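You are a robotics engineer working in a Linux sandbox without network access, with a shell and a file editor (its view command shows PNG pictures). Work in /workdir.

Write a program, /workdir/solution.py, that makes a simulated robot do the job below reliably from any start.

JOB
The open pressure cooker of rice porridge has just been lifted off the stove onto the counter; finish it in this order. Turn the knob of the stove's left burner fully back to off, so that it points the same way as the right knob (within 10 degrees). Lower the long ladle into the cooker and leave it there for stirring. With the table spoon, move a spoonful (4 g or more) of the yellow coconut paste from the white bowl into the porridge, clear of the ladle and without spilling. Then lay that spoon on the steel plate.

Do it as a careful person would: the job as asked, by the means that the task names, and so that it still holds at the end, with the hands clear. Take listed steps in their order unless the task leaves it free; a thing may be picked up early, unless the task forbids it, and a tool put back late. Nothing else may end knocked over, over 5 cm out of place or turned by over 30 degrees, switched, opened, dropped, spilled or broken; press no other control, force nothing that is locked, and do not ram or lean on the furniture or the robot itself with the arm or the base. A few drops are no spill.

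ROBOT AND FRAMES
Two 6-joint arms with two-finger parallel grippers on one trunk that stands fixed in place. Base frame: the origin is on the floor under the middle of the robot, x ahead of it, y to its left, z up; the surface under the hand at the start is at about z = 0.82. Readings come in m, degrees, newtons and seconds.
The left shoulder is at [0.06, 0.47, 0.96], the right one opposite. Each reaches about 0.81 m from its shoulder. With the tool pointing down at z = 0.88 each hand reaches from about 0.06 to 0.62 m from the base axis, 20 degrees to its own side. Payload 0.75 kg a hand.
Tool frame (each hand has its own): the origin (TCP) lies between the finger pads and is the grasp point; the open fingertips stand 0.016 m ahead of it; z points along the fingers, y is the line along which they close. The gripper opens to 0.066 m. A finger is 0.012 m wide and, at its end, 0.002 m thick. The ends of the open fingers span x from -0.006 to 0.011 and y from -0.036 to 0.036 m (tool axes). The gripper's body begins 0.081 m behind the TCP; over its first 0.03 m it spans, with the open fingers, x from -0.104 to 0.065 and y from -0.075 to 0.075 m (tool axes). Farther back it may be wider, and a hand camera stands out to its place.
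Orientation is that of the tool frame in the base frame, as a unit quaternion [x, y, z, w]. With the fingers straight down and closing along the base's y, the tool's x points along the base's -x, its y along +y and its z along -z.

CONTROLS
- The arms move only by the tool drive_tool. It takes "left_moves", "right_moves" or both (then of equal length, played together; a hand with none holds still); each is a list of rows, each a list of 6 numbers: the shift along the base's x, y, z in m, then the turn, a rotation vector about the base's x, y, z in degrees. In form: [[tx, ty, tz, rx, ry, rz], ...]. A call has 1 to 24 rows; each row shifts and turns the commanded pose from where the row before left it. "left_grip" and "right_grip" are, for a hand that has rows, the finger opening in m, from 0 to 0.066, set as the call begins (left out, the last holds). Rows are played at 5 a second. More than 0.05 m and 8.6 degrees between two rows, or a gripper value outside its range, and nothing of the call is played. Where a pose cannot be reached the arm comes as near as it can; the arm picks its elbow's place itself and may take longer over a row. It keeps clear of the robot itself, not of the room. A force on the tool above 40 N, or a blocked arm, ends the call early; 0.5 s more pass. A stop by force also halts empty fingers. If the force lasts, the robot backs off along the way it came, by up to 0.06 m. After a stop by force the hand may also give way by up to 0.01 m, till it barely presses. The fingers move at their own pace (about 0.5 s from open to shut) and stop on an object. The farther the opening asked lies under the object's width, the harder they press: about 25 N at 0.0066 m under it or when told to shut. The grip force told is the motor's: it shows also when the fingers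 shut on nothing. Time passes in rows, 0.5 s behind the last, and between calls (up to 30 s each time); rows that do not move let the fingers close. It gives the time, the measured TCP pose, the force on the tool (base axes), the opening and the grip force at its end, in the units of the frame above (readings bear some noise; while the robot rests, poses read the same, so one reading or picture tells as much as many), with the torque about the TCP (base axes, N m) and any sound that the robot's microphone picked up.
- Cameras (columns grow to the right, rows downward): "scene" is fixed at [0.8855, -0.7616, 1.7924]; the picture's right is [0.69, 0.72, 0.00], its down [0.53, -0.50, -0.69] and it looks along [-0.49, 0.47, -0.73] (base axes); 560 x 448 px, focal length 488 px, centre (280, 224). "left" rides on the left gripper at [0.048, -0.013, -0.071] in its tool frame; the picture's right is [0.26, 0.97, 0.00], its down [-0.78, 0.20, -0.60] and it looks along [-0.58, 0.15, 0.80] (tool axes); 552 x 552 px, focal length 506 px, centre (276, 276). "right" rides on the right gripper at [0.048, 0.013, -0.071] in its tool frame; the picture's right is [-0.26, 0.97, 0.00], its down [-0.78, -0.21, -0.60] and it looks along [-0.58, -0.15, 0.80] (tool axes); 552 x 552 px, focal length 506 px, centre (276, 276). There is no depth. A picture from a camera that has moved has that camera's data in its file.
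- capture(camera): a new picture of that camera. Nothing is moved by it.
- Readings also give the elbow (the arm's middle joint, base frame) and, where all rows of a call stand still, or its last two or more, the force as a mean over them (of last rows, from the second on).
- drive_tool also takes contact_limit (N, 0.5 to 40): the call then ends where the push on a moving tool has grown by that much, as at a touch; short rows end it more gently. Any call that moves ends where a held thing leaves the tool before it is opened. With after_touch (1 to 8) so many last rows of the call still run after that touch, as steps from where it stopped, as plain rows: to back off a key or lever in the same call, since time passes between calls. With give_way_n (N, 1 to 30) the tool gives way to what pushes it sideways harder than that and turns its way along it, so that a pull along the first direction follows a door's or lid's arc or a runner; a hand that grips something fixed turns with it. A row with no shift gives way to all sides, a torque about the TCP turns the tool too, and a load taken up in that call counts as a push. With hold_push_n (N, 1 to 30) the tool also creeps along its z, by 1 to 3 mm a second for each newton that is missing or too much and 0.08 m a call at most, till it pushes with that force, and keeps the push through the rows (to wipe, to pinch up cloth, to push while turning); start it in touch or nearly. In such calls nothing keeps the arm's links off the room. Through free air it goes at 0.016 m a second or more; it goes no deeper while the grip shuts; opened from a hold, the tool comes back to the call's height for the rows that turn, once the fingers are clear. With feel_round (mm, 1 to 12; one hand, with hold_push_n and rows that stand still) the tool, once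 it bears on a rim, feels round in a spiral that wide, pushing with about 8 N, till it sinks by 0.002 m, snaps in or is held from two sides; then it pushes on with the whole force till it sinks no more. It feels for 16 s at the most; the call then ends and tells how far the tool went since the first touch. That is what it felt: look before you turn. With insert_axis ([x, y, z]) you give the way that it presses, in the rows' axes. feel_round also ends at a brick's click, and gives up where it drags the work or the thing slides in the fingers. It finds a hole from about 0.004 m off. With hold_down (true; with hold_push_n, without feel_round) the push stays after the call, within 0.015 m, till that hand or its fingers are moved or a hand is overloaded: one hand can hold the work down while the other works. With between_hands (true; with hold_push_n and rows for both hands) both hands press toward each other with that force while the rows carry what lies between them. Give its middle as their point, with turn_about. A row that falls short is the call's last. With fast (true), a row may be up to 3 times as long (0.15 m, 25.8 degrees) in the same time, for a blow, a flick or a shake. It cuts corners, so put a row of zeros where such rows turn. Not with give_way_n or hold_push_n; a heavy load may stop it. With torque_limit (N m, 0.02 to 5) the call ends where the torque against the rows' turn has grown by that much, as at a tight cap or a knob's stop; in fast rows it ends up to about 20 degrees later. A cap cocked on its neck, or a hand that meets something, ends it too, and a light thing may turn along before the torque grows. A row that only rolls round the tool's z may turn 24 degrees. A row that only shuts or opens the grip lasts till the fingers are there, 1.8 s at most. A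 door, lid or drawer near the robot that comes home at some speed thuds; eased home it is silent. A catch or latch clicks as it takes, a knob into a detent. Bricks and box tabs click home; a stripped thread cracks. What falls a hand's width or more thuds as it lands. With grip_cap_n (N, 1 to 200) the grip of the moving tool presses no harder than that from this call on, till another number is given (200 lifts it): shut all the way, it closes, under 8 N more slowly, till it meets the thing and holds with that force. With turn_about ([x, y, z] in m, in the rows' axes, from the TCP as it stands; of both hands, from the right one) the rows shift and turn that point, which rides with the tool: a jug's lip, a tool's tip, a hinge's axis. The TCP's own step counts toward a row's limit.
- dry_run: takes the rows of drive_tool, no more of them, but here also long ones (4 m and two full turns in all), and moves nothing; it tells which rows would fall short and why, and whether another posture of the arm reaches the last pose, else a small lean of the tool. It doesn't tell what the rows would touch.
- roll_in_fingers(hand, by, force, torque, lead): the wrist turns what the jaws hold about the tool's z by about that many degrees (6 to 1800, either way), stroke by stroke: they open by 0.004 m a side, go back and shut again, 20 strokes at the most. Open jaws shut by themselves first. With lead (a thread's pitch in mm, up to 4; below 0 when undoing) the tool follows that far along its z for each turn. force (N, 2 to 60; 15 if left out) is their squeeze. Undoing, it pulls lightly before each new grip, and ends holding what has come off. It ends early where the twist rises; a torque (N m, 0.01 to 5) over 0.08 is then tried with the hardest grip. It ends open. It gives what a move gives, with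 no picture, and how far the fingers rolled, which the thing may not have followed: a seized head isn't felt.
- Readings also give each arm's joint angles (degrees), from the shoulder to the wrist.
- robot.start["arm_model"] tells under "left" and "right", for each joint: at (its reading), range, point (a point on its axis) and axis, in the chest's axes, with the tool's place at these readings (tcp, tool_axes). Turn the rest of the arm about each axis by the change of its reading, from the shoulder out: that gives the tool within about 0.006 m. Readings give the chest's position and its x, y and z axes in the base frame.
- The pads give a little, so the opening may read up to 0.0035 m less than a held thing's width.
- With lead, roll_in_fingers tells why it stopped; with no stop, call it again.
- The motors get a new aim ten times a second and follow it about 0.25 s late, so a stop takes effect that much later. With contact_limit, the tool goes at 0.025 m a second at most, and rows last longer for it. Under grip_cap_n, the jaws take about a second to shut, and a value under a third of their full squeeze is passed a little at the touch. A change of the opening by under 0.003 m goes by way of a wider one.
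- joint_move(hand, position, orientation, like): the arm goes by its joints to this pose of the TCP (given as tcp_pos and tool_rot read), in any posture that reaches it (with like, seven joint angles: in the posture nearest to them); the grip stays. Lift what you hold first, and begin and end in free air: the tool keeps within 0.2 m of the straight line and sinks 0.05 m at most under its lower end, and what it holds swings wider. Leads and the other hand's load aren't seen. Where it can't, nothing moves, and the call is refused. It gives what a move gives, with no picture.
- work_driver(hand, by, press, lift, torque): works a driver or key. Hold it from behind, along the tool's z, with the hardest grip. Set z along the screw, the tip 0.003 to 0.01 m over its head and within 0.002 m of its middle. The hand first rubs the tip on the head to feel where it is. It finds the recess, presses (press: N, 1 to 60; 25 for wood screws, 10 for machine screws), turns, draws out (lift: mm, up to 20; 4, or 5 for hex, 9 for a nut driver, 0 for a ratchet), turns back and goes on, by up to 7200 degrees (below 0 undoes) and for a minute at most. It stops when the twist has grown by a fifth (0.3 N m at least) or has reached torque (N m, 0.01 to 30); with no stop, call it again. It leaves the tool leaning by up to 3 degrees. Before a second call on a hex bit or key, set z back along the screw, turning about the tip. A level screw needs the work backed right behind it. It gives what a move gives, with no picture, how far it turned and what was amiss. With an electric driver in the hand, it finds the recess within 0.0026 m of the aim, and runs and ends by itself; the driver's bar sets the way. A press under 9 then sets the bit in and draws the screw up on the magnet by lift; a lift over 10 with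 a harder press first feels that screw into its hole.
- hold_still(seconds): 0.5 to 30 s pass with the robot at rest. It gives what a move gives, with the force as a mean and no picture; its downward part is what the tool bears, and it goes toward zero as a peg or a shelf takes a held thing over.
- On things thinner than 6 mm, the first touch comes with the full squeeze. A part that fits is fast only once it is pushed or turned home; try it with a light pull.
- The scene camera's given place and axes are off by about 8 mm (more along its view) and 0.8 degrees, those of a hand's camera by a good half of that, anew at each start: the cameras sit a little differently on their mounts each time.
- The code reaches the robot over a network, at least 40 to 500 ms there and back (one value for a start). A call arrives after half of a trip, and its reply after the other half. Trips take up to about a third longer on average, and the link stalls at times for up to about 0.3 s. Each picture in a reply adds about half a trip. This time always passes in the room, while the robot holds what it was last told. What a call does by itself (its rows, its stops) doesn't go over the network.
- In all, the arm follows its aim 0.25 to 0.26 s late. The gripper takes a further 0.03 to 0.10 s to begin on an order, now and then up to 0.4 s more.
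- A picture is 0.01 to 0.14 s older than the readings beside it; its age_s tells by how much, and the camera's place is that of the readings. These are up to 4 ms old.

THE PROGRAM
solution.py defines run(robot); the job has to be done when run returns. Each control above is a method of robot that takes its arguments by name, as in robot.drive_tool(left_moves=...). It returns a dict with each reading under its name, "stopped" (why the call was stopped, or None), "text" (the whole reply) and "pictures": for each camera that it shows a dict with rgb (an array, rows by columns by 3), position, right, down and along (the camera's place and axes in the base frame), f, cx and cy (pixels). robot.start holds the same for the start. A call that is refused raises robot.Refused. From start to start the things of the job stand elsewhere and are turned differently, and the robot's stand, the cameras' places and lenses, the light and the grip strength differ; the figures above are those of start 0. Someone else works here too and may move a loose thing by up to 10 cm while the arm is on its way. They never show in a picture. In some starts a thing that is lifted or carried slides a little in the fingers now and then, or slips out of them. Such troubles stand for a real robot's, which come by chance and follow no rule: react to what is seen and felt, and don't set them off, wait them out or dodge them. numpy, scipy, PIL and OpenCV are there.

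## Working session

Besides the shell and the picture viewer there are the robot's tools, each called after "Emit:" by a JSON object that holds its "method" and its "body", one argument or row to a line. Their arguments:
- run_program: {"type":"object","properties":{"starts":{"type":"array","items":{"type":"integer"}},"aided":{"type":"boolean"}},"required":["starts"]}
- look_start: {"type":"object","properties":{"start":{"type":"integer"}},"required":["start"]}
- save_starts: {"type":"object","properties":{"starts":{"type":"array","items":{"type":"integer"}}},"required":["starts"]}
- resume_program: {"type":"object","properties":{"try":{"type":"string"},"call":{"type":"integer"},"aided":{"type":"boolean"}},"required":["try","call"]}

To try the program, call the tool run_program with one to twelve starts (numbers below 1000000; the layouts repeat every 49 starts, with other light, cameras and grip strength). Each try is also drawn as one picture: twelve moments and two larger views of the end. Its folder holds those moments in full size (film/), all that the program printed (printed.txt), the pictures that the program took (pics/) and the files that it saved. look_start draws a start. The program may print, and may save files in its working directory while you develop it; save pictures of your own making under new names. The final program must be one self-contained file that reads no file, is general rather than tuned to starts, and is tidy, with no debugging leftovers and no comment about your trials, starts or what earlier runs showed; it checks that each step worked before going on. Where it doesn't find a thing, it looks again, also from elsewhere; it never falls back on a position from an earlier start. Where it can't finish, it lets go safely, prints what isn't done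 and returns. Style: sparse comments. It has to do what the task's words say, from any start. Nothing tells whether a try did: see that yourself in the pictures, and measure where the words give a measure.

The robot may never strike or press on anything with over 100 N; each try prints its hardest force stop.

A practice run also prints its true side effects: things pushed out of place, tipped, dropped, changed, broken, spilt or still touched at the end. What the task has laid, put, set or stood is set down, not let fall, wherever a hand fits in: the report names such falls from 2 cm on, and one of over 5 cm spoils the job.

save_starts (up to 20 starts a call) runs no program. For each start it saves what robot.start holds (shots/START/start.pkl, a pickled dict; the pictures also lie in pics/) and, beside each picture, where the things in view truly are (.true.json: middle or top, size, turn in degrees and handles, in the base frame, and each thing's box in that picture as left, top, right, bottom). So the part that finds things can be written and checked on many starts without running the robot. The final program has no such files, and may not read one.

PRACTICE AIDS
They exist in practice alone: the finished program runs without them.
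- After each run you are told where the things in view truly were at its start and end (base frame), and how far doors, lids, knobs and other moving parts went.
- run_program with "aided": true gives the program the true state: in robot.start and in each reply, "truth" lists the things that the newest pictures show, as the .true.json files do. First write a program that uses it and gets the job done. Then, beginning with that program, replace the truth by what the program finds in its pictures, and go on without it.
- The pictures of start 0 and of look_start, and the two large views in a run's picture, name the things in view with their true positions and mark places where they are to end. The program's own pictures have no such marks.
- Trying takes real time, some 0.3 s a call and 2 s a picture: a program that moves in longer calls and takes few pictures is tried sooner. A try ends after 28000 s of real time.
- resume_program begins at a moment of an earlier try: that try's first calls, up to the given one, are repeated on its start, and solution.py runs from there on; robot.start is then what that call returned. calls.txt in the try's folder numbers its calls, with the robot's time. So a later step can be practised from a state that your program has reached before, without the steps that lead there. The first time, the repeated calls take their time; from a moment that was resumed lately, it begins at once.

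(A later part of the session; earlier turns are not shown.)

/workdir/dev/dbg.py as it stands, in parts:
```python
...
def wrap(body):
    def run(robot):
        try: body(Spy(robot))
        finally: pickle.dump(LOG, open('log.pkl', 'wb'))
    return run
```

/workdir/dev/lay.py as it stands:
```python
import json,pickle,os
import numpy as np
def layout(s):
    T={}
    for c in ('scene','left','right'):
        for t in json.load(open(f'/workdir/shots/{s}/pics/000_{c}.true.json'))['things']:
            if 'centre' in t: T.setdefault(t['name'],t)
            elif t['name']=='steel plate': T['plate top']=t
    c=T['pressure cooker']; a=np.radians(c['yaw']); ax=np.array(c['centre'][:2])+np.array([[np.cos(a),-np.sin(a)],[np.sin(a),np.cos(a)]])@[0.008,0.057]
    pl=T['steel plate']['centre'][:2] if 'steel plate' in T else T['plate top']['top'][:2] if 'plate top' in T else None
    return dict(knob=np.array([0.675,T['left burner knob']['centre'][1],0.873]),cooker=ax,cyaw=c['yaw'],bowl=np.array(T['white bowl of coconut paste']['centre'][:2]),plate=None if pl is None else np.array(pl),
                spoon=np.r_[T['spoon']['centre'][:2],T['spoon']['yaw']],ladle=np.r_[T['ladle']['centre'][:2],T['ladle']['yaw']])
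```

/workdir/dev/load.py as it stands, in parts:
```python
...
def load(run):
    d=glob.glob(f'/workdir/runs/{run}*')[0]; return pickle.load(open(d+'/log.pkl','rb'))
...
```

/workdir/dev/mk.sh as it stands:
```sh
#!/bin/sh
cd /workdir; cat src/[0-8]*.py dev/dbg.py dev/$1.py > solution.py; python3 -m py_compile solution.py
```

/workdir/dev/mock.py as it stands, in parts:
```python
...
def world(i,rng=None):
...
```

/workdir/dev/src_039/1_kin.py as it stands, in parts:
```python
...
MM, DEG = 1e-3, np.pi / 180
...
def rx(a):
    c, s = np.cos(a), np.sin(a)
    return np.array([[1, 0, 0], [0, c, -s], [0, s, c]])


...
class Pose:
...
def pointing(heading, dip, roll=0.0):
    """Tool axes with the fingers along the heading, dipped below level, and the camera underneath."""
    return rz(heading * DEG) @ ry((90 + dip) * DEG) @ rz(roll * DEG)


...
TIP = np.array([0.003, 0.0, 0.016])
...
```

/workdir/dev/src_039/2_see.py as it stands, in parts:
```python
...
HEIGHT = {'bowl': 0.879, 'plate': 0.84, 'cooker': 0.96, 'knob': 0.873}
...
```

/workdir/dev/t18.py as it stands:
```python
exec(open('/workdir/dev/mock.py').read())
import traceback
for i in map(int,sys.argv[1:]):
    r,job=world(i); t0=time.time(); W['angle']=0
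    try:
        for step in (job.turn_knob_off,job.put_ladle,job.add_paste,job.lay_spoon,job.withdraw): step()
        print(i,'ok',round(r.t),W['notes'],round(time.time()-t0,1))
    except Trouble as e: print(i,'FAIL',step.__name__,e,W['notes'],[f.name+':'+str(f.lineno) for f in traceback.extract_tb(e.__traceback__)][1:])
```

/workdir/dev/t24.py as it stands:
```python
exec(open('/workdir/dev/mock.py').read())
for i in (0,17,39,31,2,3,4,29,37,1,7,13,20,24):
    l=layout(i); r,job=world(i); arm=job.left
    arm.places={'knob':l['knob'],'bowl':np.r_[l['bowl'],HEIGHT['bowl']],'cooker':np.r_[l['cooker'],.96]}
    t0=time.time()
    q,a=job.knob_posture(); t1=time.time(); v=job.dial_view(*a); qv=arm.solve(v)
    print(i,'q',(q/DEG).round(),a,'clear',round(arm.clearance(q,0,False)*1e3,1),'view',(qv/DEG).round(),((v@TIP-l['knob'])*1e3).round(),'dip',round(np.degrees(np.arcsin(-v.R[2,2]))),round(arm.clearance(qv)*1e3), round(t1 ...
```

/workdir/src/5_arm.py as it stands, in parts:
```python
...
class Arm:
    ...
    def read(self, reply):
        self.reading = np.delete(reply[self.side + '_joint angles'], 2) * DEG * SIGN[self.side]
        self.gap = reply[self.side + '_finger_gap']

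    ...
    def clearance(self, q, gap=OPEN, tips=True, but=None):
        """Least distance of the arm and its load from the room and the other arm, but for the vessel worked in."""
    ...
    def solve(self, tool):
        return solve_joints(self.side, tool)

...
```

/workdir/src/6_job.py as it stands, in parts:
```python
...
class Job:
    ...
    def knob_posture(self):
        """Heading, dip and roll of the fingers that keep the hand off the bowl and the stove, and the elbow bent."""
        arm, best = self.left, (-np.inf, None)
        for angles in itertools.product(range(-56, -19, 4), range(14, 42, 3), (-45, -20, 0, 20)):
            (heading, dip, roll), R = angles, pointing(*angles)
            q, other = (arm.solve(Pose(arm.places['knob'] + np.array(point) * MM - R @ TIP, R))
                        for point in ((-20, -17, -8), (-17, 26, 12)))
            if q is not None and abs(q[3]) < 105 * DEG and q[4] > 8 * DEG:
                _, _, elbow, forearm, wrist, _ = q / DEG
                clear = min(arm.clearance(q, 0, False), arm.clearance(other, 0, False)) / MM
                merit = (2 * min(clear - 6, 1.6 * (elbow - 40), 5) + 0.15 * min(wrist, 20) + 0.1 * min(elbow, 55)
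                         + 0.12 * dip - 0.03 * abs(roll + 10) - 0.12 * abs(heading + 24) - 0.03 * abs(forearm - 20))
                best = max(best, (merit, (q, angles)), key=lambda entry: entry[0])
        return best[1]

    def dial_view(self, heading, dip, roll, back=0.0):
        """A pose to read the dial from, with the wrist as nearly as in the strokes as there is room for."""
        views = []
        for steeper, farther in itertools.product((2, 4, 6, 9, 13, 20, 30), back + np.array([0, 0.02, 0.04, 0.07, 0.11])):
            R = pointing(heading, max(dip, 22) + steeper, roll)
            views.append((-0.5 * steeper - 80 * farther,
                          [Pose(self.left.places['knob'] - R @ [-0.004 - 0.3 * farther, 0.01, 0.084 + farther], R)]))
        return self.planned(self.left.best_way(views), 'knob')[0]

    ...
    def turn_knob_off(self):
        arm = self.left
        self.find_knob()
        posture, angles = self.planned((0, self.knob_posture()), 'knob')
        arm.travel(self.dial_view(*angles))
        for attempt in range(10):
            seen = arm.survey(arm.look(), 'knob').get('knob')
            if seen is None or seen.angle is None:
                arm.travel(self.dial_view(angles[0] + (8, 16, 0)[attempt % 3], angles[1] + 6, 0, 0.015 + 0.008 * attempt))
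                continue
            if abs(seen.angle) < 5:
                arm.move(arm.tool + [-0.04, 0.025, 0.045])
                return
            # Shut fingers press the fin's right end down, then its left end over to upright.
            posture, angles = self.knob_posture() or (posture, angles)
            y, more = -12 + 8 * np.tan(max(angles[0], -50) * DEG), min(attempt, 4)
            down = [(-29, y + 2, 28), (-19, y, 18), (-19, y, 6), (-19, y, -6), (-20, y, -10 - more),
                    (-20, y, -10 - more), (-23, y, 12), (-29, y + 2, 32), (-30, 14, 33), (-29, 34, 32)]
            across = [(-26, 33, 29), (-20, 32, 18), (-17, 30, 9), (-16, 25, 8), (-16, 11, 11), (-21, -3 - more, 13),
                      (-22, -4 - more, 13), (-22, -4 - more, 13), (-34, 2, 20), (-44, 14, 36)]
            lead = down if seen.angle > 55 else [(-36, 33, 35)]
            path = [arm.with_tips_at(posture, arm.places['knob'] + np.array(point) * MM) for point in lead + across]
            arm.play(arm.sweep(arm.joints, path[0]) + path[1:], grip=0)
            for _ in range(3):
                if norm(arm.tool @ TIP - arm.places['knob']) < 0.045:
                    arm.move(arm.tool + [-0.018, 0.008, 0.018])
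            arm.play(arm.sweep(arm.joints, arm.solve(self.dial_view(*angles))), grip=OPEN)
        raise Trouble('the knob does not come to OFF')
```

View /workdir/dev/m0.png

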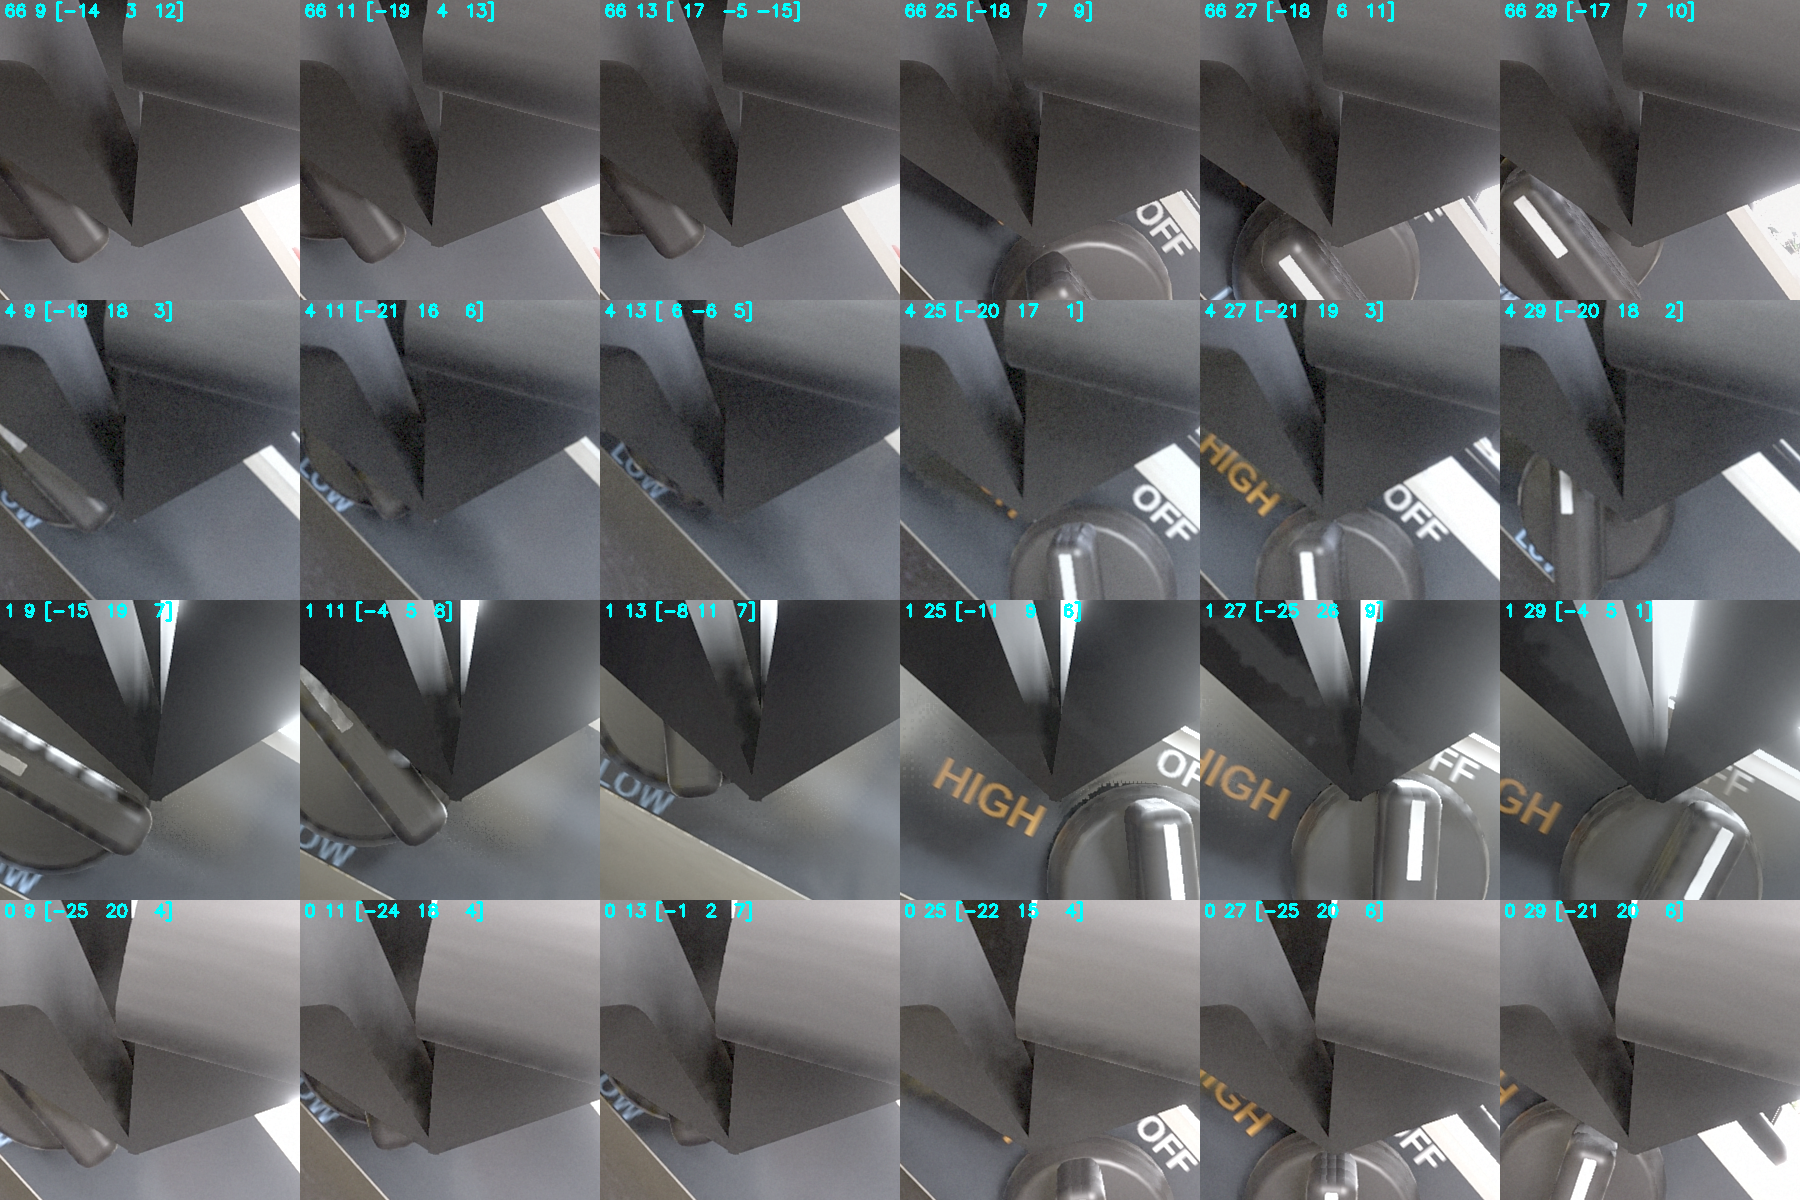

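```bash
cd /workdir/dev; cat > t25.py <<'E'
exec(open('/workdir/dev/mock.py').read())
seen=set()
for i in range(40):
    l=layout(i); r,job=world(i); arm=job.left
    key=tuple(np.round(np.r_[l['knob'][1],l['bowl'],l['cooker']]/.008))
    if key in seen: continue
    seen.add(key)
    arm.places={'knob':l['knob'],'bowl':np.r_[l['bowl'],HEIGHT['bowl']],'cooker':np.r_[l['cooker'],.96]}
    out=[]
    for heading,dip,roll in itertools.product(range(-60,-19,4),range(14,45,3),(-60,-45,-30,-15,0,20)):
        R=pointing(heading,dip,roll)
        Q=[arm.solve(Pose(arm.places['knob']+np.array(p)*MM-R@TIP,R)) for p in ((-19,22,-14),(-17,13,-10),(-19,-3,13))]
        if any(q is None for q in Q) or Q[1][4]<8*DEG or abs(Q[1][3])>105*DEG: continue
        c=min(arm.clearance(q,0,False) for q in Q)*1e3
        out.append((round(min(c-6,1.6*(min(q[2] for q in Q)/DEG-40),6)-.05*dip-.03*abs(roll),1),heading,dip,roll,round(c),(Q[1]/DEG).round().astype(int)))
    out.sort(key=lambda e:-e[0])
    print(i,*out[0],'|',*out[1])
E
python3 t25.py
```

```text
0 -8.6 -44 26 -60 0 [-37  62  45 -35  11 -23] | -8.9 -48 26 -60 0 [-36  63  44 -48  15  -8]
1 4.8 -52 23 0 14 [-31  56  59 -92  20 101] | 4.8 -24 23 0 12 [ -41   55   61   99   15 -106]
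2 1.4 -60 29 -15 9 [-29  60  48 -63  31  60] | 0.5 -60 26 -15 8 [-28  59  51 -72  30  70]
3 0.9 -36 38 -45 10 [-36  56  49   0  23 -45] | -0.2 -44 35 -60 9 [-33  56  52 -26  20 -29]
4 4.4 -44 32 0 13 [-34  55  55 -36  15  41] | 4.2 -48 35 0 15 [-33  57  50 -34  23  41]
5 4.7 -44 26 0 15 [-33  54  61 -81  10  86] | 4.7 -28 26 0 14 [-39  54  61  81  10 -86]
6 4.8 -52 23 0 12 [-31  56  59 -92  20 101] | 4.8 -48 23 0 14 [-32  55  61 -99  15 106]
7 4.2 -52 35 0 14 [-27  51  61 -54  26  66] | 4.1 -56 29 -15 12 [-25  52  63 -75  28  74]
8 2.6 -48 32 -60 12 [-32  56  54 -46  19  -7] | 2.5 -48 35 -60 17 [-32  57  50 -35  23 -18]
9 4.8 -52 23 0 13 [ -26   51   69 -101   24  113] | 4.7 -52 26 0 15 [-26  51  68 -90  23 102]
10 3.8 -24 35 -15 12 [-40  57  50  35  23 -57] | 1.2 -36 38 -30 10 [-36  56  49   0  23 -30]
12 4.8 -52 23 0 16 [-31  56  59 -92  20 101] | 4.8 -48 23 0 16 [-32  55  61 -99  15 106]
13 4.8 -52 23 0 16 [ -26   51   69 -101   24  113] | 4.7 -52 26 0 16 [-26  51  68 -90  23 102]
14 4.7 -20 26 0 14 [-42  56  57  77  20 -86] | 4.6 -24 26 0 12 [-40  55  59  79  15 -86]
16 4.7 -44 26 0 15 [ -29   49   71 -104   14  111] | 4.7 -20 26 0 15 [ -38   49   71  100   16 -108]
17 -8.6 -48 26 -60 0 [-36  63  44 -48  15  -8] | -8.6 -44 26 -60 0 [-37  62  45 -35  11 -23]
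19 3.8 -60 29 -15 12 [-29  60  48 -63  31  60] | 2.6 -48 32 -60 12 [-32  56  54 -46  19  -7]
20 2.6 -48 32 -60 13 [-32  56  54 -46  19  -7] | 2.5 -48 35 -60 17 [-32  57  50 -35  23 -18]
21 2.5 -48 35 -60 13 [-32  57  50 -35  23 -18] | 1.1 -52 32 -60 10 [-31  57  52 -51  23   0]
24 4.8 -52 23 0 16 [-31  56  59 -92  20 101] | 4.8 -48 23 0 16 [-32  55  61 -99  15 106]
25 4.2 -48 35 0 14 [-33  57  50 -34  23  41] | 4.1 -56 29 -15 13 [-30  58  52 -63  26  59]
27 4.8 -52 23 0 16 [-31  56  59 -92  20 101] | 4.8 -48 23 0 15 [-32  55  61 -99  15 106]
28 4.8 -24 23 0 15 [ -41   55   61   99   15 -106] | 4.7 -52 26 0 15 [-31  56  57 -77  20  86]
29 2.5 -44 35 -60 13 [-33  56  52 -26  20 -29] | 1.5 -48 35 -60 11 [-32  57  50 -35  23 -18]
31 2.6 -60 29 -15 10 [-29  60  48 -63  31  60] | 2.3 -52 35 0 12 [-31  58  48 -40  27  49]
32 2.8 -24 35 -15 11 [-40  57  50  35  23 -57] | 1.6 -20 29 0 9 [-41  56  54  63  21 -72]
34 2.5 -44 35 -60 13 [-33  56  52 -26  20 -29] | 2.2 -48 35 -60 12 [-32  57  50 -35  23 -18]
38 4.5 -52 29 0 13 [-31  56  55 -63  21  72] | 4.5 -48 29 0 13 [-32  55  57 -60  16  67]
39 1.1 -48 20 -15 9 [-36  62  49 -94  11  83] | 0.5 -48 23 -15 8 [-36  62  47 -68  12  57]
```

```bash
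cd /workdir; python3 - <<'E'
p='src/6_job.py'; s=open(p).read()
a=s.index("        for angles in itertools.product(range(-56"); b=s.index("    def dial_view")
s=s[:a]+'''        for angles in itertools.product(range(-56, -19, 4), range(14, 42, 3), (-60, -45, -20, 0)):
            (heading, dip, roll), R = angles, pointing(*angles)
            stroke = [arm.solve(Pose(arm.places['knob'] + np.array(point) * MM - R @ TIP, R))
                      for point in ((-18, 12, -12), (-19, 24, -12), (-19, 0, 13))]
            if all(q is not None for q in stroke) and abs(stroke[0][3]) < 105 * DEG and stroke[0][4] > 8 * DEG:
                _, _, elbow, forearm, wrist, _ = stroke[0] / DEG
                clear = min(arm.clearance(q, 0, False) for q in stroke) / MM
                merit = (2 * min(clear - 6, 1.6 * (elbow - 42), 5) + 0.15 * min(wrist, 20) + 0.1 * min(elbow, 55)
                         - 0.05 * dip - 0.03 * abs(roll + 10) - 0.1 * abs(heading + 44) - 0.02 * abs(forearm))
                best = max(best, (merit, (stroke[0], angles)), key=lambda entry: entry[0])
        return best[1]

'''+s[b:]
a=s.index("            # Shut fingers press"); b=s.index("            path = [arm.with_tips_at")
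s=s[:a]+'''            # Shut fingers go under the fin's left end and carry it up and over.
            posture, angles = self.knob_posture() or (posture, angles)
            more = min(attempt, 3)
            lead = ([(-32, 34, 16), (-23, 31, -2), (-19, 26, -13 - more), (-18, 19, -14 - more), (-17, 12, -11 - more), (-17, 11, -3)]
                    if seen.angle > 45 else [(-32, 34, 22), (-20, 30, 8), (-17, 23, 2)])
            across = [(-16, 10, 5), (-16, 7, 11), (-18, 1, 14), (-20, -4 - more, 14), (-20, -4 - more, 14), (-34, 4, 20), (-44, 16, 36)]
'''+s[b:]
open(p,'w').write(s)
E
cat > dev/x1.py <<'E'
_kp = Job.knob_posture; KP = []
def kp(self):
    r = _kp(self); KP.append(r and r[1]); return r
Job.knob_posture = kp
def body(robot):
    job = Job(robot)
    try: job.turn_knob_off()
    except Trouble as e: print("TROUBLE", e)
    print([next((t.get('now') for t in r.get('truth', []) if t['name'] == 'left burner knob'), None) for n, k, r in LOG if n == 'capture'][2:], NOW[0], KP[1:3])
run = wrap(body)
E
dev/mk.sh x1; cd dev; python3 t24.py;  python3 t18.py 0 17
```

```text
0 q [-39.  63.  43.  -5.  14. -55.] (-40, 29, -60) clear 3.0 view [-40.  50.  55.  -1.  19. -59.] [-49.  26.  41.] dip 33 18 0.14 0.0
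17 q [-36.  64.  40. -34.  19. -21.] (-48, 29, -60) clear 8.3 view [-36.  50.  57. -34.  18. -21.] [-45.  34.  39.] dip 31 15 0.15 0.0
39 q [-39.  62.  46.  -6.   8.   6.] (-40, 26, 0) clear 7.3 view [-40.  50.  55.  -1.  20.   1.] [-52.  31.  33.] dip 35 26 0.15 0.0
31 q [-32.  58.  48. -40.  26.  49.] (-52, 35, 0) clear 13.8 view [-31.  45.  62. -39.  27.  49.] [-44.  40.  35.] dip 37 13 0.2 0.0
2 q [-34.  57.  48. -20.  25. -36.] (-44, 38, -60) clear 16.1 view [-34.  46.  56. -16.  29. -40.] [-43.  26.  48.] dip 40 38 0.2 0.0
3 q [-33.  58.  46. -27.  27. -26.] (-48, 38, -60) clear 17.2 view [-33.  47.  55. -23.  31. -30.] [-41.  29.  48.] dip 40 36 0.2 0.0
4 q [-34.  56.  52. -26.  19.  30.] (-44, 35, 0) clear 15.5 view [-34.  44.  65. -24.  20.  28.] [-49.  33.  35.] dip 37 21 0.19 0.0
29 q [-34.  56.  52. -27.  19. -29.] (-44, 35, -60) clear 11.3 view [-34.  44.  62. -21.  23. -34.] [-45.  28.  45.] dip 37 30 0.18 0.0
37 q [-33.  58.  46. -27.  27. -26.] (-48, 38, -60) clear 11.6 view [-33.  47.  55. -23.  31. -30.] [-41.  29.  48.] dip 40 36 0.21 0.0
1 q [-34.  56.  52. -26.  19.  30.] (-44, 35, 0) clear 23.9 view [-34.  44.  65. -24.  20.  28.] [-49.  33.  35.] dip 37 21 0.22 0.0
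7 q [-30.  51.  58. -26.  25.  13.] (-44, 41, -20) clear 16.5 view [-30.  40.  66. -21.  29.   8.] [-46.  28.  44.] dip 43 25 0.19 0.0
13 q [-30.  51.  58. -26.  25.  33.] (-44, 41, 0) clear 29.0 view [-30.  40.  67. -22.  29.  29.] [-46.  31.  41.] dip 43 20 0.19 0.0
20 q [-34.  57.  48. -20.  25. -21.] (-44, 38, -45) clear 18.2 view [-34.  46.  58. -16.  28. -24.] [-45.  27.  45.] dip 40 34 0.21 0.0
24 q [-34.  56.  52. -26.  19.  30.] (-44, 35, 0) clear 31.7 view [-34.  44.  65. -24.  20.  28.] [-49.  33.  35.] dip 37 21 0.2 0.0
0 ok 133 ['rel ladle', 'rel spoon', 'rel spoon'] 2.2
17 ok 115 ['rel ladle', 'rel spoon'] 1.3
```

Emit:
{"method": "run_program", "body": {
  "starts": [0,66,39,31,2,4,1,7],
  "aided": true
}}

```text
start 0: the program ran to its end; ended at 68 s after 51 calls; force stops 9, the hardest at 48 N; side effects: the machine was left at fault (leak stove); picture: runs/042_start0/film.png
truly, at the start (base frame, m): left burner knob middle [0.666, -0.03, 0.873], turned to 90.0 degrees (shut 0.0, open 180.0); ladle middle [0.322, -0.579, 0.825], turned -87.0 degrees; pressure cooker middle [0.506, -0.277, 0.89], turned 6.0 degrees; spoon middle [0.281, 0.014, 0.829], turned -72.0 degrees; white bowl of coconut paste middle [0.492, 0.043, 0.85], turned 138.0 degrees; steel plate top [0.358, 0.412, 0.821], turned 6.0 degrees; steel plate middle [0.358, 0.412, 0.83], turned 6.0 degrees; steel bowl middle [0.585, 0.46, 0.845], turned -90.0 degrees; steel bowl middle [0.58, 0.605, 0.845], turned -90.0 degrees
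truly, at the end (base frame, m): left burner knob middle [0.67, -0.033, 0.873], turned to 141.6 degrees (shut 0.0, open 180.0); ladle middle [0.322, -0.579, 0.825], turned -87.0 degrees; pressure cooker middle [0.506, -0.277, 0.89], turned 6.0 degrees; spoon middle [0.281, 0.014, 0.829], turned -72.0 degrees; white bowl of coconut paste middle [0.492, 0.043, 0.85], turned 138.0 degrees; lighter button middle [0.721, -0.185, 0.916], slid to -0.0 (shut 0.0, open 0.014); left burner head middle [0.848, -0.002, 0.914], turned -90.0 degrees; left pan support middle [0.848, -0.002, 0.919], turned -90.0 degrees; gas lighter middle [0.809, -0.191, 0.915], turned -94.0 degrees; pressure weight middle [0.735, 0.215, 0.837], turned -90.0 degrees; gas stove middle [0.829, -0.199, 0.867], turned -90.0 degrees; right burner knob middle [0.671, -0.344, 0.873], turned to 0.0 degrees (shut 0.0, open 180.0); right burner head middle [0.848, -0.373, 0.914], turned -90.0 degrees; right pan support middle [0.848, -0.373, 0.919], turned -90.0 degrees
truly, parts that move: left burner knob turns from 0 (shut) to 180 (open) degrees: 90 at the start, 88.6 to 141.6 on the way, 141.6 at the end; lighter button slides from 0 (shut) to 14 (open) mm: -0 at the start, -0 to -0 on the way, -0 at the end; right burner knob turns from 0 (shut) to 180 (open) degrees: 0 at the start, 0 to 0 on the way, 0 at the end
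 !! #5 ['stopped in row 7 (left hand): at 40 N (the readings']
 !! #10 ['stopped in row 11 (left hand): at 40 N (the reading']
 !! #15 ['stopped in row 10 (left hand): at 40 N (the reading']
 !! #20 ['stopped in row 10 (left hand): at 42 N (the reading']
 !! #25 ['stopped in row 11 (left hand): at 41 N (the reading']
 !! #33 ['stopped in row 12 (left hand): at 48 N (the reading']
 !! #38 ['stopped in row 11 (left hand): at 40 N (the reading']
 !! #43 ['stopped in row 11 (left hand): at 40 N (the reading']
 !! #48 ['stopped in row 11 (left hand): at 40 N (the reading']
TROUBLE the knob does not come to OFF
[90.5, 93.2, 98.7, 98.0, 115.4, 88.6, 99.8, 110.1, 120.8] 68.0 [(-44, 32, -60), (-44, 32, -60)]

start 66: the program ran to its end; ended at 27 s after 20 calls; force stops 3, the hardest at 40 N; side effects: none; picture: runs/042_start66/film.png
truly, at the start (base frame, m): left burner knob middle [0.666, -0.03, 0.873], turned to 90.0 degrees (shut 0.0, open 180.0); ladle middle [0.298, -0.447, 0.825], turned -89.0 degrees; pressure cooker middle [0.432, -0.227, 0.89], turned 0.0 degrees; spoon middle [0.312, 0.061, 0.829], turned 22.0 degrees; white bowl of coconut paste middle [0.496, 0.071, 0.85], turned -10.0 degrees; steel plate top [0.378, 0.302, 0.821], turned -11.0 degrees; steel plate middle [0.378, 0.302, 0.83], turned -11.0 degrees
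truly, at the end (base frame, m): left burner knob middle [0.669, -0.033, 0.873], turned to 2.0 degrees (shut 0.0, open 180.0); ladle middle [0.298, -0.447, 0.825], turned -89.0 degrees; pressure cooker middle [0.432, -0.227, 0.89], turned 0.0 degrees; spoon middle [0.312, 0.061, 0.829], turned 22.0 degrees; white bowl of coconut paste middle [0.496, 0.071, 0.85], turned -10.0 degrees; steel plate top [0.378, 0.302, 0.821], turned -11.0 degrees; lighter button middle [0.72, -0.185, 0.916], slid to -0.0 (shut 0.0, open 0.014); left burner head middle [0.847, -0.002, 0.914], turned -90.0 degrees; left pan support middle [0.847, -0.002, 0.919], turned -90.0 degrees; gas lighter middle [0.809, -0.191, 0.915], turned -94.0 degrees; gas stove middle [0.828, -0.199, 0.867], turned -90.0 degrees; steel plate middle [0.378, 0.302, 0.83], turned -11.0 degrees; right burner knob middle [0.671, -0.344, 0.873], turned to 0.0 degrees (shut 0.0, open 180.0)
truly, parts that move: left burner knob turns from 0 (shut) to 180 (open) degrees: 90 at the start, 1.9 to 90 on the way, 2 at the end; lighter button slides from 0 (shut) to 14 (open) mm: -0 at the start, -0 to -0 on the way, -0 at the end; right burner knob turns from 0 (shut) to 180 (open) degrees: 0 at the start, 0 to 0 on the way, 0 at the end
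 !! #5 ['stopped in row 11 (left hand): at 40 N (the reading']
 !! #10 ['stopped in row 8 (left hand): at 40 N (the readings']
 !! #15 ['stopped in row 9 (left hand): at 40 N (the readings']
[28.9, 5.2, 2.0] 27.2 [(-48, 26, -60), (-48, 26, -60)]

start 39: the program ran to its end; ended at 12 s after 8 calls; force stops 0; side effects: none; picture: runs/042_start39/film.png
truly, at the start (base frame, m): left burner knob middle [0.666, -0.03, 0.873], turned to 90.0 degrees (shut 0.0, open 180.0); ladle middle [0.298, -0.447, 0.825], turned -89.0 degrees; pressure cooker middle [0.492, -0.289, 0.89], turned -5.0 degrees; spoon middle [0.296, 0.077, 0.829], turned 112.0 degrees; white bowl of coconut paste middle [0.472, 0.042, 0.85], turned -56.0 degrees; steel plate top [0.309, 0.315, 0.821], turned 84.0 degrees; steel plate middle [0.309, 0.315, 0.83], turned 84.0 degrees; steel bowl middle [0.585, 0.46, 0.845], turned -90.0 degrees; steel bowl middle [0.58, 0.605, 0.845], turned -90.0 degrees
truly, at the end (base frame, m): left burner knob middle [0.668, -0.032, 0.873], turned to -0.0 degrees (shut 0.0, open 180.0); ladle middle [0.298, -0.447, 0.825], turned -89.0 degrees; pressure cooker middle [0.492, -0.289, 0.89], turned -5.0 degrees; spoon middle [0.296, 0.077, 0.829], turned 112.0 degrees; white bowl of coconut paste middle [0.472, 0.042, 0.85], turned -56.0 degrees; steel plate top [0.309, 0.315, 0.821], turned 84.0 degrees; pressure weight middle [0.735, 0.215, 0.837], turned -90.0 degrees; lighter button middle [0.719, -0.184, 0.916], slid to -0.0 (shut 0.0, open 0.014); left burner head middle [0.846, -0.002, 0.914], turned -90.0 degrees; left pan support middle [0.846, -0.002, 0.919], turned -90.0 degrees; gas lighter middle [0.808, -0.19,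 0.915], turned -94.0 degrees; gas stove middle [0.827, -0.198, 0.867], turned -90.0 degrees; right burner knob middle [0.669, -0.343, 0.873], turned to 0.0 degrees (shut 0.0, open 180.0); steel plate middle [0.309, 0.315, 0.83], turned 84.0 degrees; steel bowl middle [0.585, 0.46, 0.845], turned -90.0 degrees
truly, parts that move: left burner knob turns from 0 (shut) to 180 (open) degrees: 90 at the start, -0 to 90 on the way, -0 at the end; lighter button slides from 0 (shut) to 14 (open) mm: -0 at the start, -0 to -0 on the way, -0 at the end; right burner knob turns from 0 (shut) to 180 (open) degrees: 0 at the start, 0 to 0 on the way, 0 at the end
[-0.0] 12.2 [(-48, 23, -20)]

start 31: the program ran to its end; ended at 21 s after 13 calls; force stops 1, the hardest at 40 N; side effects: none; picture: runs/042_start31/film.png
truly, at the start (base frame, m): left burner knob middle [0.666, 0.02, 0.873], turned to 90.0 degrees (shut 0.0, open 180.0); ladle middle [0.29, -0.165, 0.825], turned 98.0 degrees; pressure cooker middle [0.503, -0.3, 0.89], turned 12.0 degrees; spoon middle [0.32, 0.11, 0.829], turned -60.0 degrees; white bowl of coconut paste middle [0.499, 0.059, 0.85], turned -134.0 degrees; steel plate top [0.366, 0.364, 0.821], turned -63.0 degrees; steel plate middle [0.366, 0.364, 0.83], turned -63.0 degrees
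truly, at the end (base frame, m): left burner knob middle [0.668, 0.018, 0.873], turned to -0.0 degrees (shut 0.0, open 180.0); ladle middle [0.29, -0.165, 0.825], turned 98.0 degrees; pressure cooker middle [0.503, -0.3, 0.89], turned 12.0 degrees; spoon middle [0.32, 0.11, 0.829], turned -60.0 degrees; white bowl of coconut paste middle [0.499, 0.059, 0.85], turned -134.0 degrees; steel plate top [0.366, 0.364, 0.821], turned -63.0 degrees; pressure weight middle [0.735, 0.265, 0.837], turned -90.0 degrees; left burner head middle [0.846, 0.048, 0.914], turned -90.0 degrees; lighter button middle [0.719, -0.134, 0.916], slid to -0.0 (shut 0.0, open 0.014); left pan support middle [0.846, 0.048, 0.919], turned -90.0 degrees; gas lighter middle [0.808, -0.14, 0.915], turned -94.0 degrees; gas stove middle [0.827, -0.148, 0.867], turned -90.0 degrees; steel plate middle [0.366, 0.364, 0.83], turned -63.0 degrees; right burner knob middle [0.669, -0.293, 0.873], turned to 0.0 degrees (shut 0.0, open 180.0); steel bowl middle [0.585, 0.51, 0.845], turned -90.0 degrees
truly, parts that move: left burner knob turns from 0 (shut) to 180 (open) degrees: 90 at the start, -0 to 90 on the way, -0 at the end; lighter button slides from 0 (shut) to 14 (open) mm: -0 at the start, -0 to -0 on the way, -0 at the end; right burner knob turns from 0 (shut) to 180 (open) degrees: 0 at the start, 0 to 0 on the way, 0 at the end
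 !! #5 ['stopped in row 11 (left hand): at 40 N (the reading']
[32.1, -0.0] 21.2 [(-52, 35, 0), (-52, 35, 0)]

start 2: the program ran to its end; ended at 29 s after 18 calls; force stops 2, the hardest at 40 N; side effects: none; picture: runs/042_start2/film.png
truly, at the start (base frame, m): left burner knob middle [0.666, 0.02, 0.873], turned to 90.0 degrees (shut 0.0, open 180.0); ladle middle [0.298, -0.397, 0.825], turned -89.0 degrees; pressure cooker middle [0.432, -0.177, 0.89], turned 0.0 degrees; spoon middle [0.305, 0.096, 0.829], turned -168.0 degrees; white bowl of coconut paste middle [0.49, 0.099, 0.85], turned -85.0 degrees; steel plate top [0.336, 0.323, 0.821], turned 160.0 degrees; steel plate middle [0.336, 0.323, 0.83], turned 160.0 degrees
truly, at the end (base frame, m): left burner knob middle [0.669, 0.017, 0.873], turned to -0.0 degrees (shut 0.0, open 180.0); ladle middle [0.298, -0.397, 0.825], turned -89.0 degrees; pressure cooker middle [0.432, -0.177, 0.89], turned 0.0 degrees; spoon middle [0.305, 0.096, 0.829], turned -168.0 degrees; white bowl of coconut paste middle [0.49, 0.099, 0.85], turned -85.0 degrees; steel plate top [0.336, 0.323, 0.821], turned 160.0 degrees; lighter button middle [0.721, -0.135, 0.916], slid to -0.0 (shut 0.0, open 0.014); left burner head middle [0.846, 0.048, 0.914], turned -90.0 degrees; left pan support middle [0.847, 0.048, 0.919], turned -90.0 degrees; gas lighter middle [0.809, -0.141, 0.915], turned -94.0 degrees; gas stove middle [0.828, -0.149, 0.867], turned -90.0 degrees; steel plate middle [0.336, 0.323, 0.83], turned 160.0 degrees; right burner knob middle [0.671, -0.294, 0.873], turned to 0.0 degrees (shut 0.0, open 180.0)
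truly, parts that move: left burner knob turns from 0 (shut) to 180 (open) degrees: 90 at the start, -0 to 90 on the way, -0 at the end; lighter button slides from 0 (shut) to 14 (open) mm: -0 at the start, -0 to -0 on the way, -0 at the end; right burner knob turns from 0 (shut) to 180 (open) degrees: 0 at the start, 0 to 0 on the way, 0 at the end
 !! #5 ['stopped in row 7 (left hand): at 40 N (the readings']
 !! #10 ['stopped in row 11 (left hand): at 40 N (the reading']
[85.6, 37.8, -0.0] 29.1 [(-44, 38, -60), (-44, 38, -60)]

start 4: the program ran to its end; ended at 64 s after 51 calls; force stops 10, the hardest at 40 N; side effects: the machine was left at fault (leak stove); picture: runs/042_start4/film.png
truly, at the start (base frame, m): left burner knob middle [0.666, 0.02, 0.873], turned to 90.0 degrees (shut 0.0, open 180.0); ladle middle [0.298, -0.397, 0.825], turned -89.0 degrees; pressure cooker middle [0.507, -0.201, 0.89], turned 7.0 degrees; spoon middle [0.31, 0.113, 0.829], turned -125.0 degrees; white bowl of coconut paste middle [0.469, 0.092, 0.85], turned 5.0 degrees; steel plate top [0.352, 0.372, 0.821], turned 156.0 degrees; steel plate middle [0.352, 0.372, 0.83], turned 156.0 degrees
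truly, at the end (base frame, m): left burner knob middle [0.666, 0.016, 0.873], turned to 95.7 degrees (shut 0.0, open 180.0); ladle middle [0.298, -0.397, 0.825], turned -89.0 degrees; pressure cooker middle [0.507, -0.201, 0.89], turned 7.0 degrees; spoon middle [0.31, 0.113, 0.829], turned -125.0 degrees; white bowl of coconut paste middle [0.469, 0.092, 0.85], turned 5.0 degrees; lighter button middle [0.719, -0.136, 0.916], slid to -0.0 (shut 0.0, open 0.014); left burner head middle [0.845, 0.048, 0.914], turned -89.0 degrees; left pan support middle [0.845, 0.048, 0.919], turned -89.0 degrees; pressure weight middle [0.735, 0.265, 0.837], turned -90.0 degrees; gas lighter middle [0.807, -0.141, 0.915], turned -94.0 degrees; gas stove middle [0.827, -0.149, 0.867], turned -89.0 degrees; right burner knob middle [0.67, -0.295, 0.873], turned to 0.0 degrees (shut 0.0, open 180.0); steel plate middle [0.352, 0.372, 0.83], turned 156.0 degrees; right burner head middle [0.846, -0.323, 0.914], turned -89.0 degrees; right pan support middle [0.846, -0.323, 0.919], turned -89.0 degrees
truly, parts that move: left burner knob turns from 0 (shut) to 180 (open) degrees: 90 at the start, 89.7 to 98.6 on the way, 95.7 at the end; lighter button slides from 0 (shut) to 14 (open) mm: -0 at the start, -0 to -0 on the way, -0 at the end; right burner knob turns from 0 (shut) to 180 (open) degrees: 0 at the start, 0 to 0 on the way, 0 at the end
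 !! #5 ['stopped in row 11 (left hand): at 40 N (the reading']
 !! #10 ['heard: click, click', 'stopped in row 12 (left hand): at 40 N (the reading']
 !! #15 ['stopped in row 8 (left hand): at 40 N (the readings']
 !! #20 ['stopped in row 12 (left hand): at 40 N (the reading']
 !! #25 ['stopped in row 8 (left hand): at 40 N (the readings']
 !! #30 ['stopped in row 12 (left hand): at 40 N (the reading']
 !! #34 ['stopped in row 7 (left hand): at 40 N (the readings']
 !! #39 ['stopped in row 8 (left hand): at 40 N (the readings']
 !! #43 ['stopped in row 7 (left hand): at 40 N (the readings']
 !! #48 ['stopped in row 8 (left hand): at 40 N (the readings']
TROUBLE the knob does not come to OFF
[91.2, 89.7, 93.9, 95.5, 95.9, 90.7, 98.6, 98.0, 97.3] 64.2 [(-44, 35, 0), (-44, 35, 0)]

start 1: the program ran to its end; ended at 63 s after 40 calls; force stops 7, the hardest at 40 N; side effects: the machine was left at fault (leak stove); picture: runs/042_start1/film.png
truly, at the start (base frame, m): left burner knob middle [0.666, 0.02, 0.873], turned to 90.0 degrees (shut 0.0, open 180.0); ladle middle [0.301, -0.163, 0.825], turned 88.0 degrees; pressure cooker middle [0.476, -0.243, 0.89], turned 5.0 degrees; spoon middle [0.292, 0.101, 0.829], turned 155.0 degrees; white bowl of coconut paste middle [0.488, 0.166, 0.85], turned 96.0 degrees; steel plate top [0.386, 0.447, 0.821], turned -92.0 degrees
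truly, at the end (base frame, m): left burner knob middle [0.667, 0.017, 0.873], turned to 0.0 degrees (shut 0.0, open 180.0); ladle middle [0.301, -0.163, 0.825], turned 88.0 degrees; pressure cooker middle [0.476, -0.243, 0.89], turned 5.0 degrees; spoon middle [0.292, 0.101, 0.829], turned 155.0 degrees; white bowl of coconut paste middle [0.488, 0.166, 0.85], turned 96.0 degrees; steel plate top [0.386, 0.447, 0.821], turned -92.0 degrees; lighter button middle [0.719, -0.135, 0.916], slid to -0.0 (shut 0.0, open 0.014); left burner head middle [0.845, 0.048, 0.914], turned -90.0 degrees; left pan support middle [0.845, 0.048, 0.919], turned -90.0 degrees; gas lighter middle [0.807, -0.14, 0.915], turned -94.0 degrees; gas stove middle [0.826, -0.148, 0.867], turned -90.0 degrees; right burner knob middle [0.669, -0.294, 0.873], turned to 0.0 degrees (shut 0.0, open 180.0); steel plate middle [0.386, 0.447, 0.83], turned -92.0 degrees; steel bowl middle [0.585, 0.51, 0.845], turned -90.0 degrees
truly, parts that move: left burner knob turns from 0 (shut) to 180 (open) degrees: 90 at the start, 0 to 93.8 on the way, 0 at the end; lighter button slides from 0 (shut) to 14 (open) mm: -0 at the start, -0 to -0 on the way, -0 at the end; right burner knob turns from 0 (shut) to 180 (open) degrees: 0 at the start, 0 to 0 on the way, 0 at the end
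 !! #5 ['stopped in row 7 (left hand): at 40 N (the readings']
 !! #10 ['stopped in row 8 (left hand): at 40 N (the readings']
 !! #15 ['stopped in row 8 (left hand): at 40 N (the readings']
 !! #20 ['stopped in row 8 (left hand): at 40 N (the readings']
 !! #25 ['stopped in row 8 (left hand): at 40 N (the readings']
 !! #30 ['stopped in row 12 (left hand): at 40 N (the reading']
 !! #35 ['stopped in row 12 (left hand): at 40 N (the reading']
[92.7, 93.8, 93.7, 93.7, 93.7, 77.5, 0.0] 62.5 [(-44, 35, 0), (-44, 35, 0)]

start 7: the program ran to its end; ended at 18 s after 11 calls; force stops 0; side effects: none; picture: runs/042_start7/film.png
truly, at the start (base frame, m): left burner knob middle [0.666, 0.07, 0.873], turned to 90.0 degrees (shut 0.0, open 180.0); ladle middle [0.298, -0.347, 0.825], turned -89.0 degrees; pressure cooker middle [0.432, -0.127, 0.89], turned 0.0 degrees; spoon middle [0.294, 0.171, 0.829], turned -138.0 degrees; white bowl of coconut paste middle [0.477, 0.163, 0.85], turned 89.0 degrees; steel plate top [0.339, 0.447, 0.821], turned 145.0 degrees; steel plate middle [0.339, 0.447, 0.83], turned 145.0 degrees
truly, at the end (base frame, m): left burner knob middle [0.665, 0.07, 0.873], turned to -0.0 degrees (shut 0.0, open 180.0); ladle middle [0.298, -0.347, 0.825], turned -89.0 degrees; pressure cooker middle [0.432, -0.127, 0.89], turned 0.0 degrees; spoon middle [0.294, 0.171, 0.829], turned -138.0 degrees; white bowl of coconut paste middle [0.477, 0.163, 0.85], turned 89.0 degrees; steel plate top [0.339, 0.447, 0.821], turned 145.0 degrees; lighter button middle [0.716, -0.083, 0.916], slid to -0.0 (shut 0.0, open 0.014); left burner head middle [0.844, 0.1, 0.914], turned -90.0 degrees; left pan support middle [0.844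, 0.1, 0.919], turned -90.0 degrees; pressure weight middle [0.735, 0.315, 0.837], turned -90.0 degrees; gas lighter middle [0.805, -0.089, 0.915], turned -94.0 degrees; gas stove middle [0.824, -0.097, 0.867], turned -90.0 degrees; right burner knob middle [0.666, -0.241, 0.873], turned to 0.0 degrees (shut 0.0, open 180.0); steel plate middle [0.339, 0.447, 0.83], turned 145.0 degrees
truly, parts that move: left burner knob turns from 0 (shut) to 180 (open) degrees: 90 at the start, -0 to 90 on the way, -0 at the end; lighter button slides from 0 (shut) to 14 (open) mm: -0 at the start, -0 to -0 on the way, -0 at the end; right burner knob turns from 0 (shut) to 180 (open) degrees: 0 at the start, 0 to 0 on the way, 0 at the end
[66.1, -0.0] 17.6 [(-44, 41, 0), (-44, 41, 0)]
```

```bash
cd /workdir/dev; cat > wedge.py <<'E'
exec(open('/workdir/dev/load.py').read())
from scipy.spatial import ConvexHull
Wv=np.array([(8,s*2,16) for s in(1,-1)]+[(-2.3,s*2,15.4) for s in(1,-1)]+[(18,s*31,-42) for s in(1,-1)]+[(-23,s*31,-42) for s in(1,-1)],float)-TIP*1e3
# fin: rounded box
a=np.linspace(0,2*np.pi,12,endpoint=False); pts=[]
for u in np.linspace(-15,15,31):
    for x in (-23,-20,-17,-14,-11): pts+= [(x,u,4.3),(x,u,-4.3)]
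    for t in np.linspace(0,np.pi,7): pts.append((-23-3*np.sin(t),u,4.3*np.cos(t)))
for s in (1,-1):
    for t in np.linspace(0,np.pi,7):
        for x in (-23,-20,-17,-14,-11): pts.append((x,s*(15+3*np.sin(t)),4.3*np.cos(t)))
        pts.append((-25,s*(15+2*np.sin(t)),3*np.cos(t)))
FIN=np.array(pts); TH=np.arange(90,-1,-3.)
FINS=np.array([FIN@rx((90-t)*DEG).T for t in TH])
def entry(R,d):
    """planes for a wedge moving along direction d"""
    E=ConvexHull(Wv@R.T).equations; return E
def contact(E,tip,d):
    """for each angle, how far the wedge can go along d from tip before touching"""
    P=FINS-tip; v=P@E[:,:3].T+E[:,3]; nd=E[:,:3]@d   # inside if v - s*nd <=0
    lo=np.where(nd>1e-6,v/np.where(nd>1e-6,nd,1),-np.inf).max(-1); hi=np.where(nd<-1e-6,v/np.where(nd<-1e-6,nd,1),np.inf).min(-1)
    return np.where(lo<=hi,lo,99).min(-1)
def final(E,tip,d,start=90,c=95):
    s=contact(E,np.array(tip,float),np.array(d,float)); i=int(round((90-start)/3))
    while i<len(TH)-1:
        lever=(s[i+1]-s[i])/(3*DEG)
        if s[i]>=0 or lever<=0.5 or -s[i]<c/min(lever,25): break
        i+=1
    return TH[i]
if __name__=='__main__' and len(sys.argv)>1:
    for ang,tip,obs in (((-28,29,-20),(-20,-16,-10),35),((-32,35,-45),(-20,-17,-10),51),((-40,26,-45),(-20,-19,-10),60),((-48,20,-45),(-20,-21,-10),87),((-48,20,20),(-20,-21,-11),49),((-24,41,-20),(-20,-15.5,-10),'ok')):
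        print(ang,obs,[final(entry(pointing(*ang),0),np.add(tip,(0,0,dz)),(0,0,-1)) for dz in (3,0,-3,-6)])
    rng=np.random.default_rng(0); N=rng.normal(size=(24,3))*[2.2,2.2,2.5]
    for h,dip in ((-24,35),(-32,32),(-40,32),(-40,24),(-48,29),(-48,20),(-56,29)):
        for roll in (-45,-20,0,20,40):
            E=entry(pointing(h,dip,roll),0); res=[]
            for x in (-18,-20,-22):
                for y in range(-14,-31,-3):
                    f=np.array([final(E,np.add((x,y,-15),n),(0,0,-1)) for n in N]); res.append(((f<=51).mean(),-f.mean(),x,y))
            b=max(res); print(h,dip,roll,'p %.2f mean %.0f x %d y %d'%(b[0],-b[1],b[2],b[3]),end=' | ')
        print()
E
time python3 wedge.py 1
```

```text
(-28, 29, -20) 35 [np.float64(48.0), np.float64(39.0), np.float64(39.0), np.float64(36.0)]
(-32, 35, -45) 51 [np.float64(57.0), np.float64(57.0), np.float64(54.0), np.float64(54.0)]
(-40, 26, -45) 60 [np.float64(63.0), np.float64(63.0), np.float64(63.0), np.float64(63.0)]
(-48, 20, -45) 87 [np.float64(72.0), np.float64(72.0), np.float64(72.0), np.float64(69.0)]
(-48, 20, 20) 49 [np.float64(69.0), np.float64(69.0), np.float64(69.0), np.float64(69.0)]
(-24, 41, -20) ok [np.float64(57.0), np.float64(39.0), np.float64(36.0), np.float64(36.0)]
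-24 35 -45 p 0.67 mean 51 x -22 y -17 | -24 35 -20 p 1.00 mean 38 x -20 y -17 | -24 35 0 p 0.92 mean 41 x -18 y -20 | -24 35 20 p 0.67 mean 45 x -22 y -17 | -24 35 40 p 1.00 mean 39 x -20 y -17 | 
-32 32 -45 p 0.04 mean 56 x -22 y -14 | -32 32 -20 p 0.96 mean 42 x -22 y -17 | -32 32 0 p 0.71 mean 42 x -22 y -17 | -32 32 20 p 0.58 mean 49 x -22 y -17 | -32 32 40 p 1.00 mean 44 x -20 y -17 | 
-40 32 -45 p 0.04 mean 59 x -22 y -17 | -40 32 -20 p 0.92 mean 48 x -22 y -20 | -40 32 0 p 0.58 mean 48 x -22 y -20 | -40 32 20 p 0.38 mean 51 x -22 y -17 | -40 32 40 p 1.00 mean 46 x -22 y -17 | 
-40 24 -45 p 0.04 mean 62 x -22 y -17 | -40 24 -20 p 0.92 mean 47 x -22 y -20 | -40 24 0 p 0.62 mean 49 x -20 y -23 | -40 24 20 p 0.33 mean 54 x -22 y -17 | -40 24 40 p 0.71 mean 48 x -22 y -20 | 
-48 29 -45 p 0.00 mean 66 x -22 y -23 | -48 29 -20 p 0.29 mean 60 x -20 y -20 | -48 29 0 p 0.46 mean 58 x -22 y -23 | -48 29 20 p 0.25 mean 61 x -22 y -26 | -48 29 40 p 0.75 mean 51 x -22 y -20 | 
-48 20 -45 p 0.04 mean 69 x -22 y -29 | -48 20 -20 p 0.00 mean 56 x -22 y -23 | -48 20 0 p 0.42 mean 61 x -22 y -23 | -48 20 20 p 0.21 mean 66 x -22 y -26 | -48 20 40 p 0.08 mean 55 x -22 y -17 | 
-56 29 -45 p 0.00 mean 70 x -18 y -29 | -56 29 -20 p 0.00 mean 66 x -22 y -29 | -56 29 0 p 0.21 mean 67 x -22 y -26 | -56 29 20 p 0.04 mean 63 x -22 y -20 | -56 29 40 p 0.00 mean 54 x -20 y -23 | 
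real	1m34.899s
user	1m4.006s
sys	0m29.990s
```

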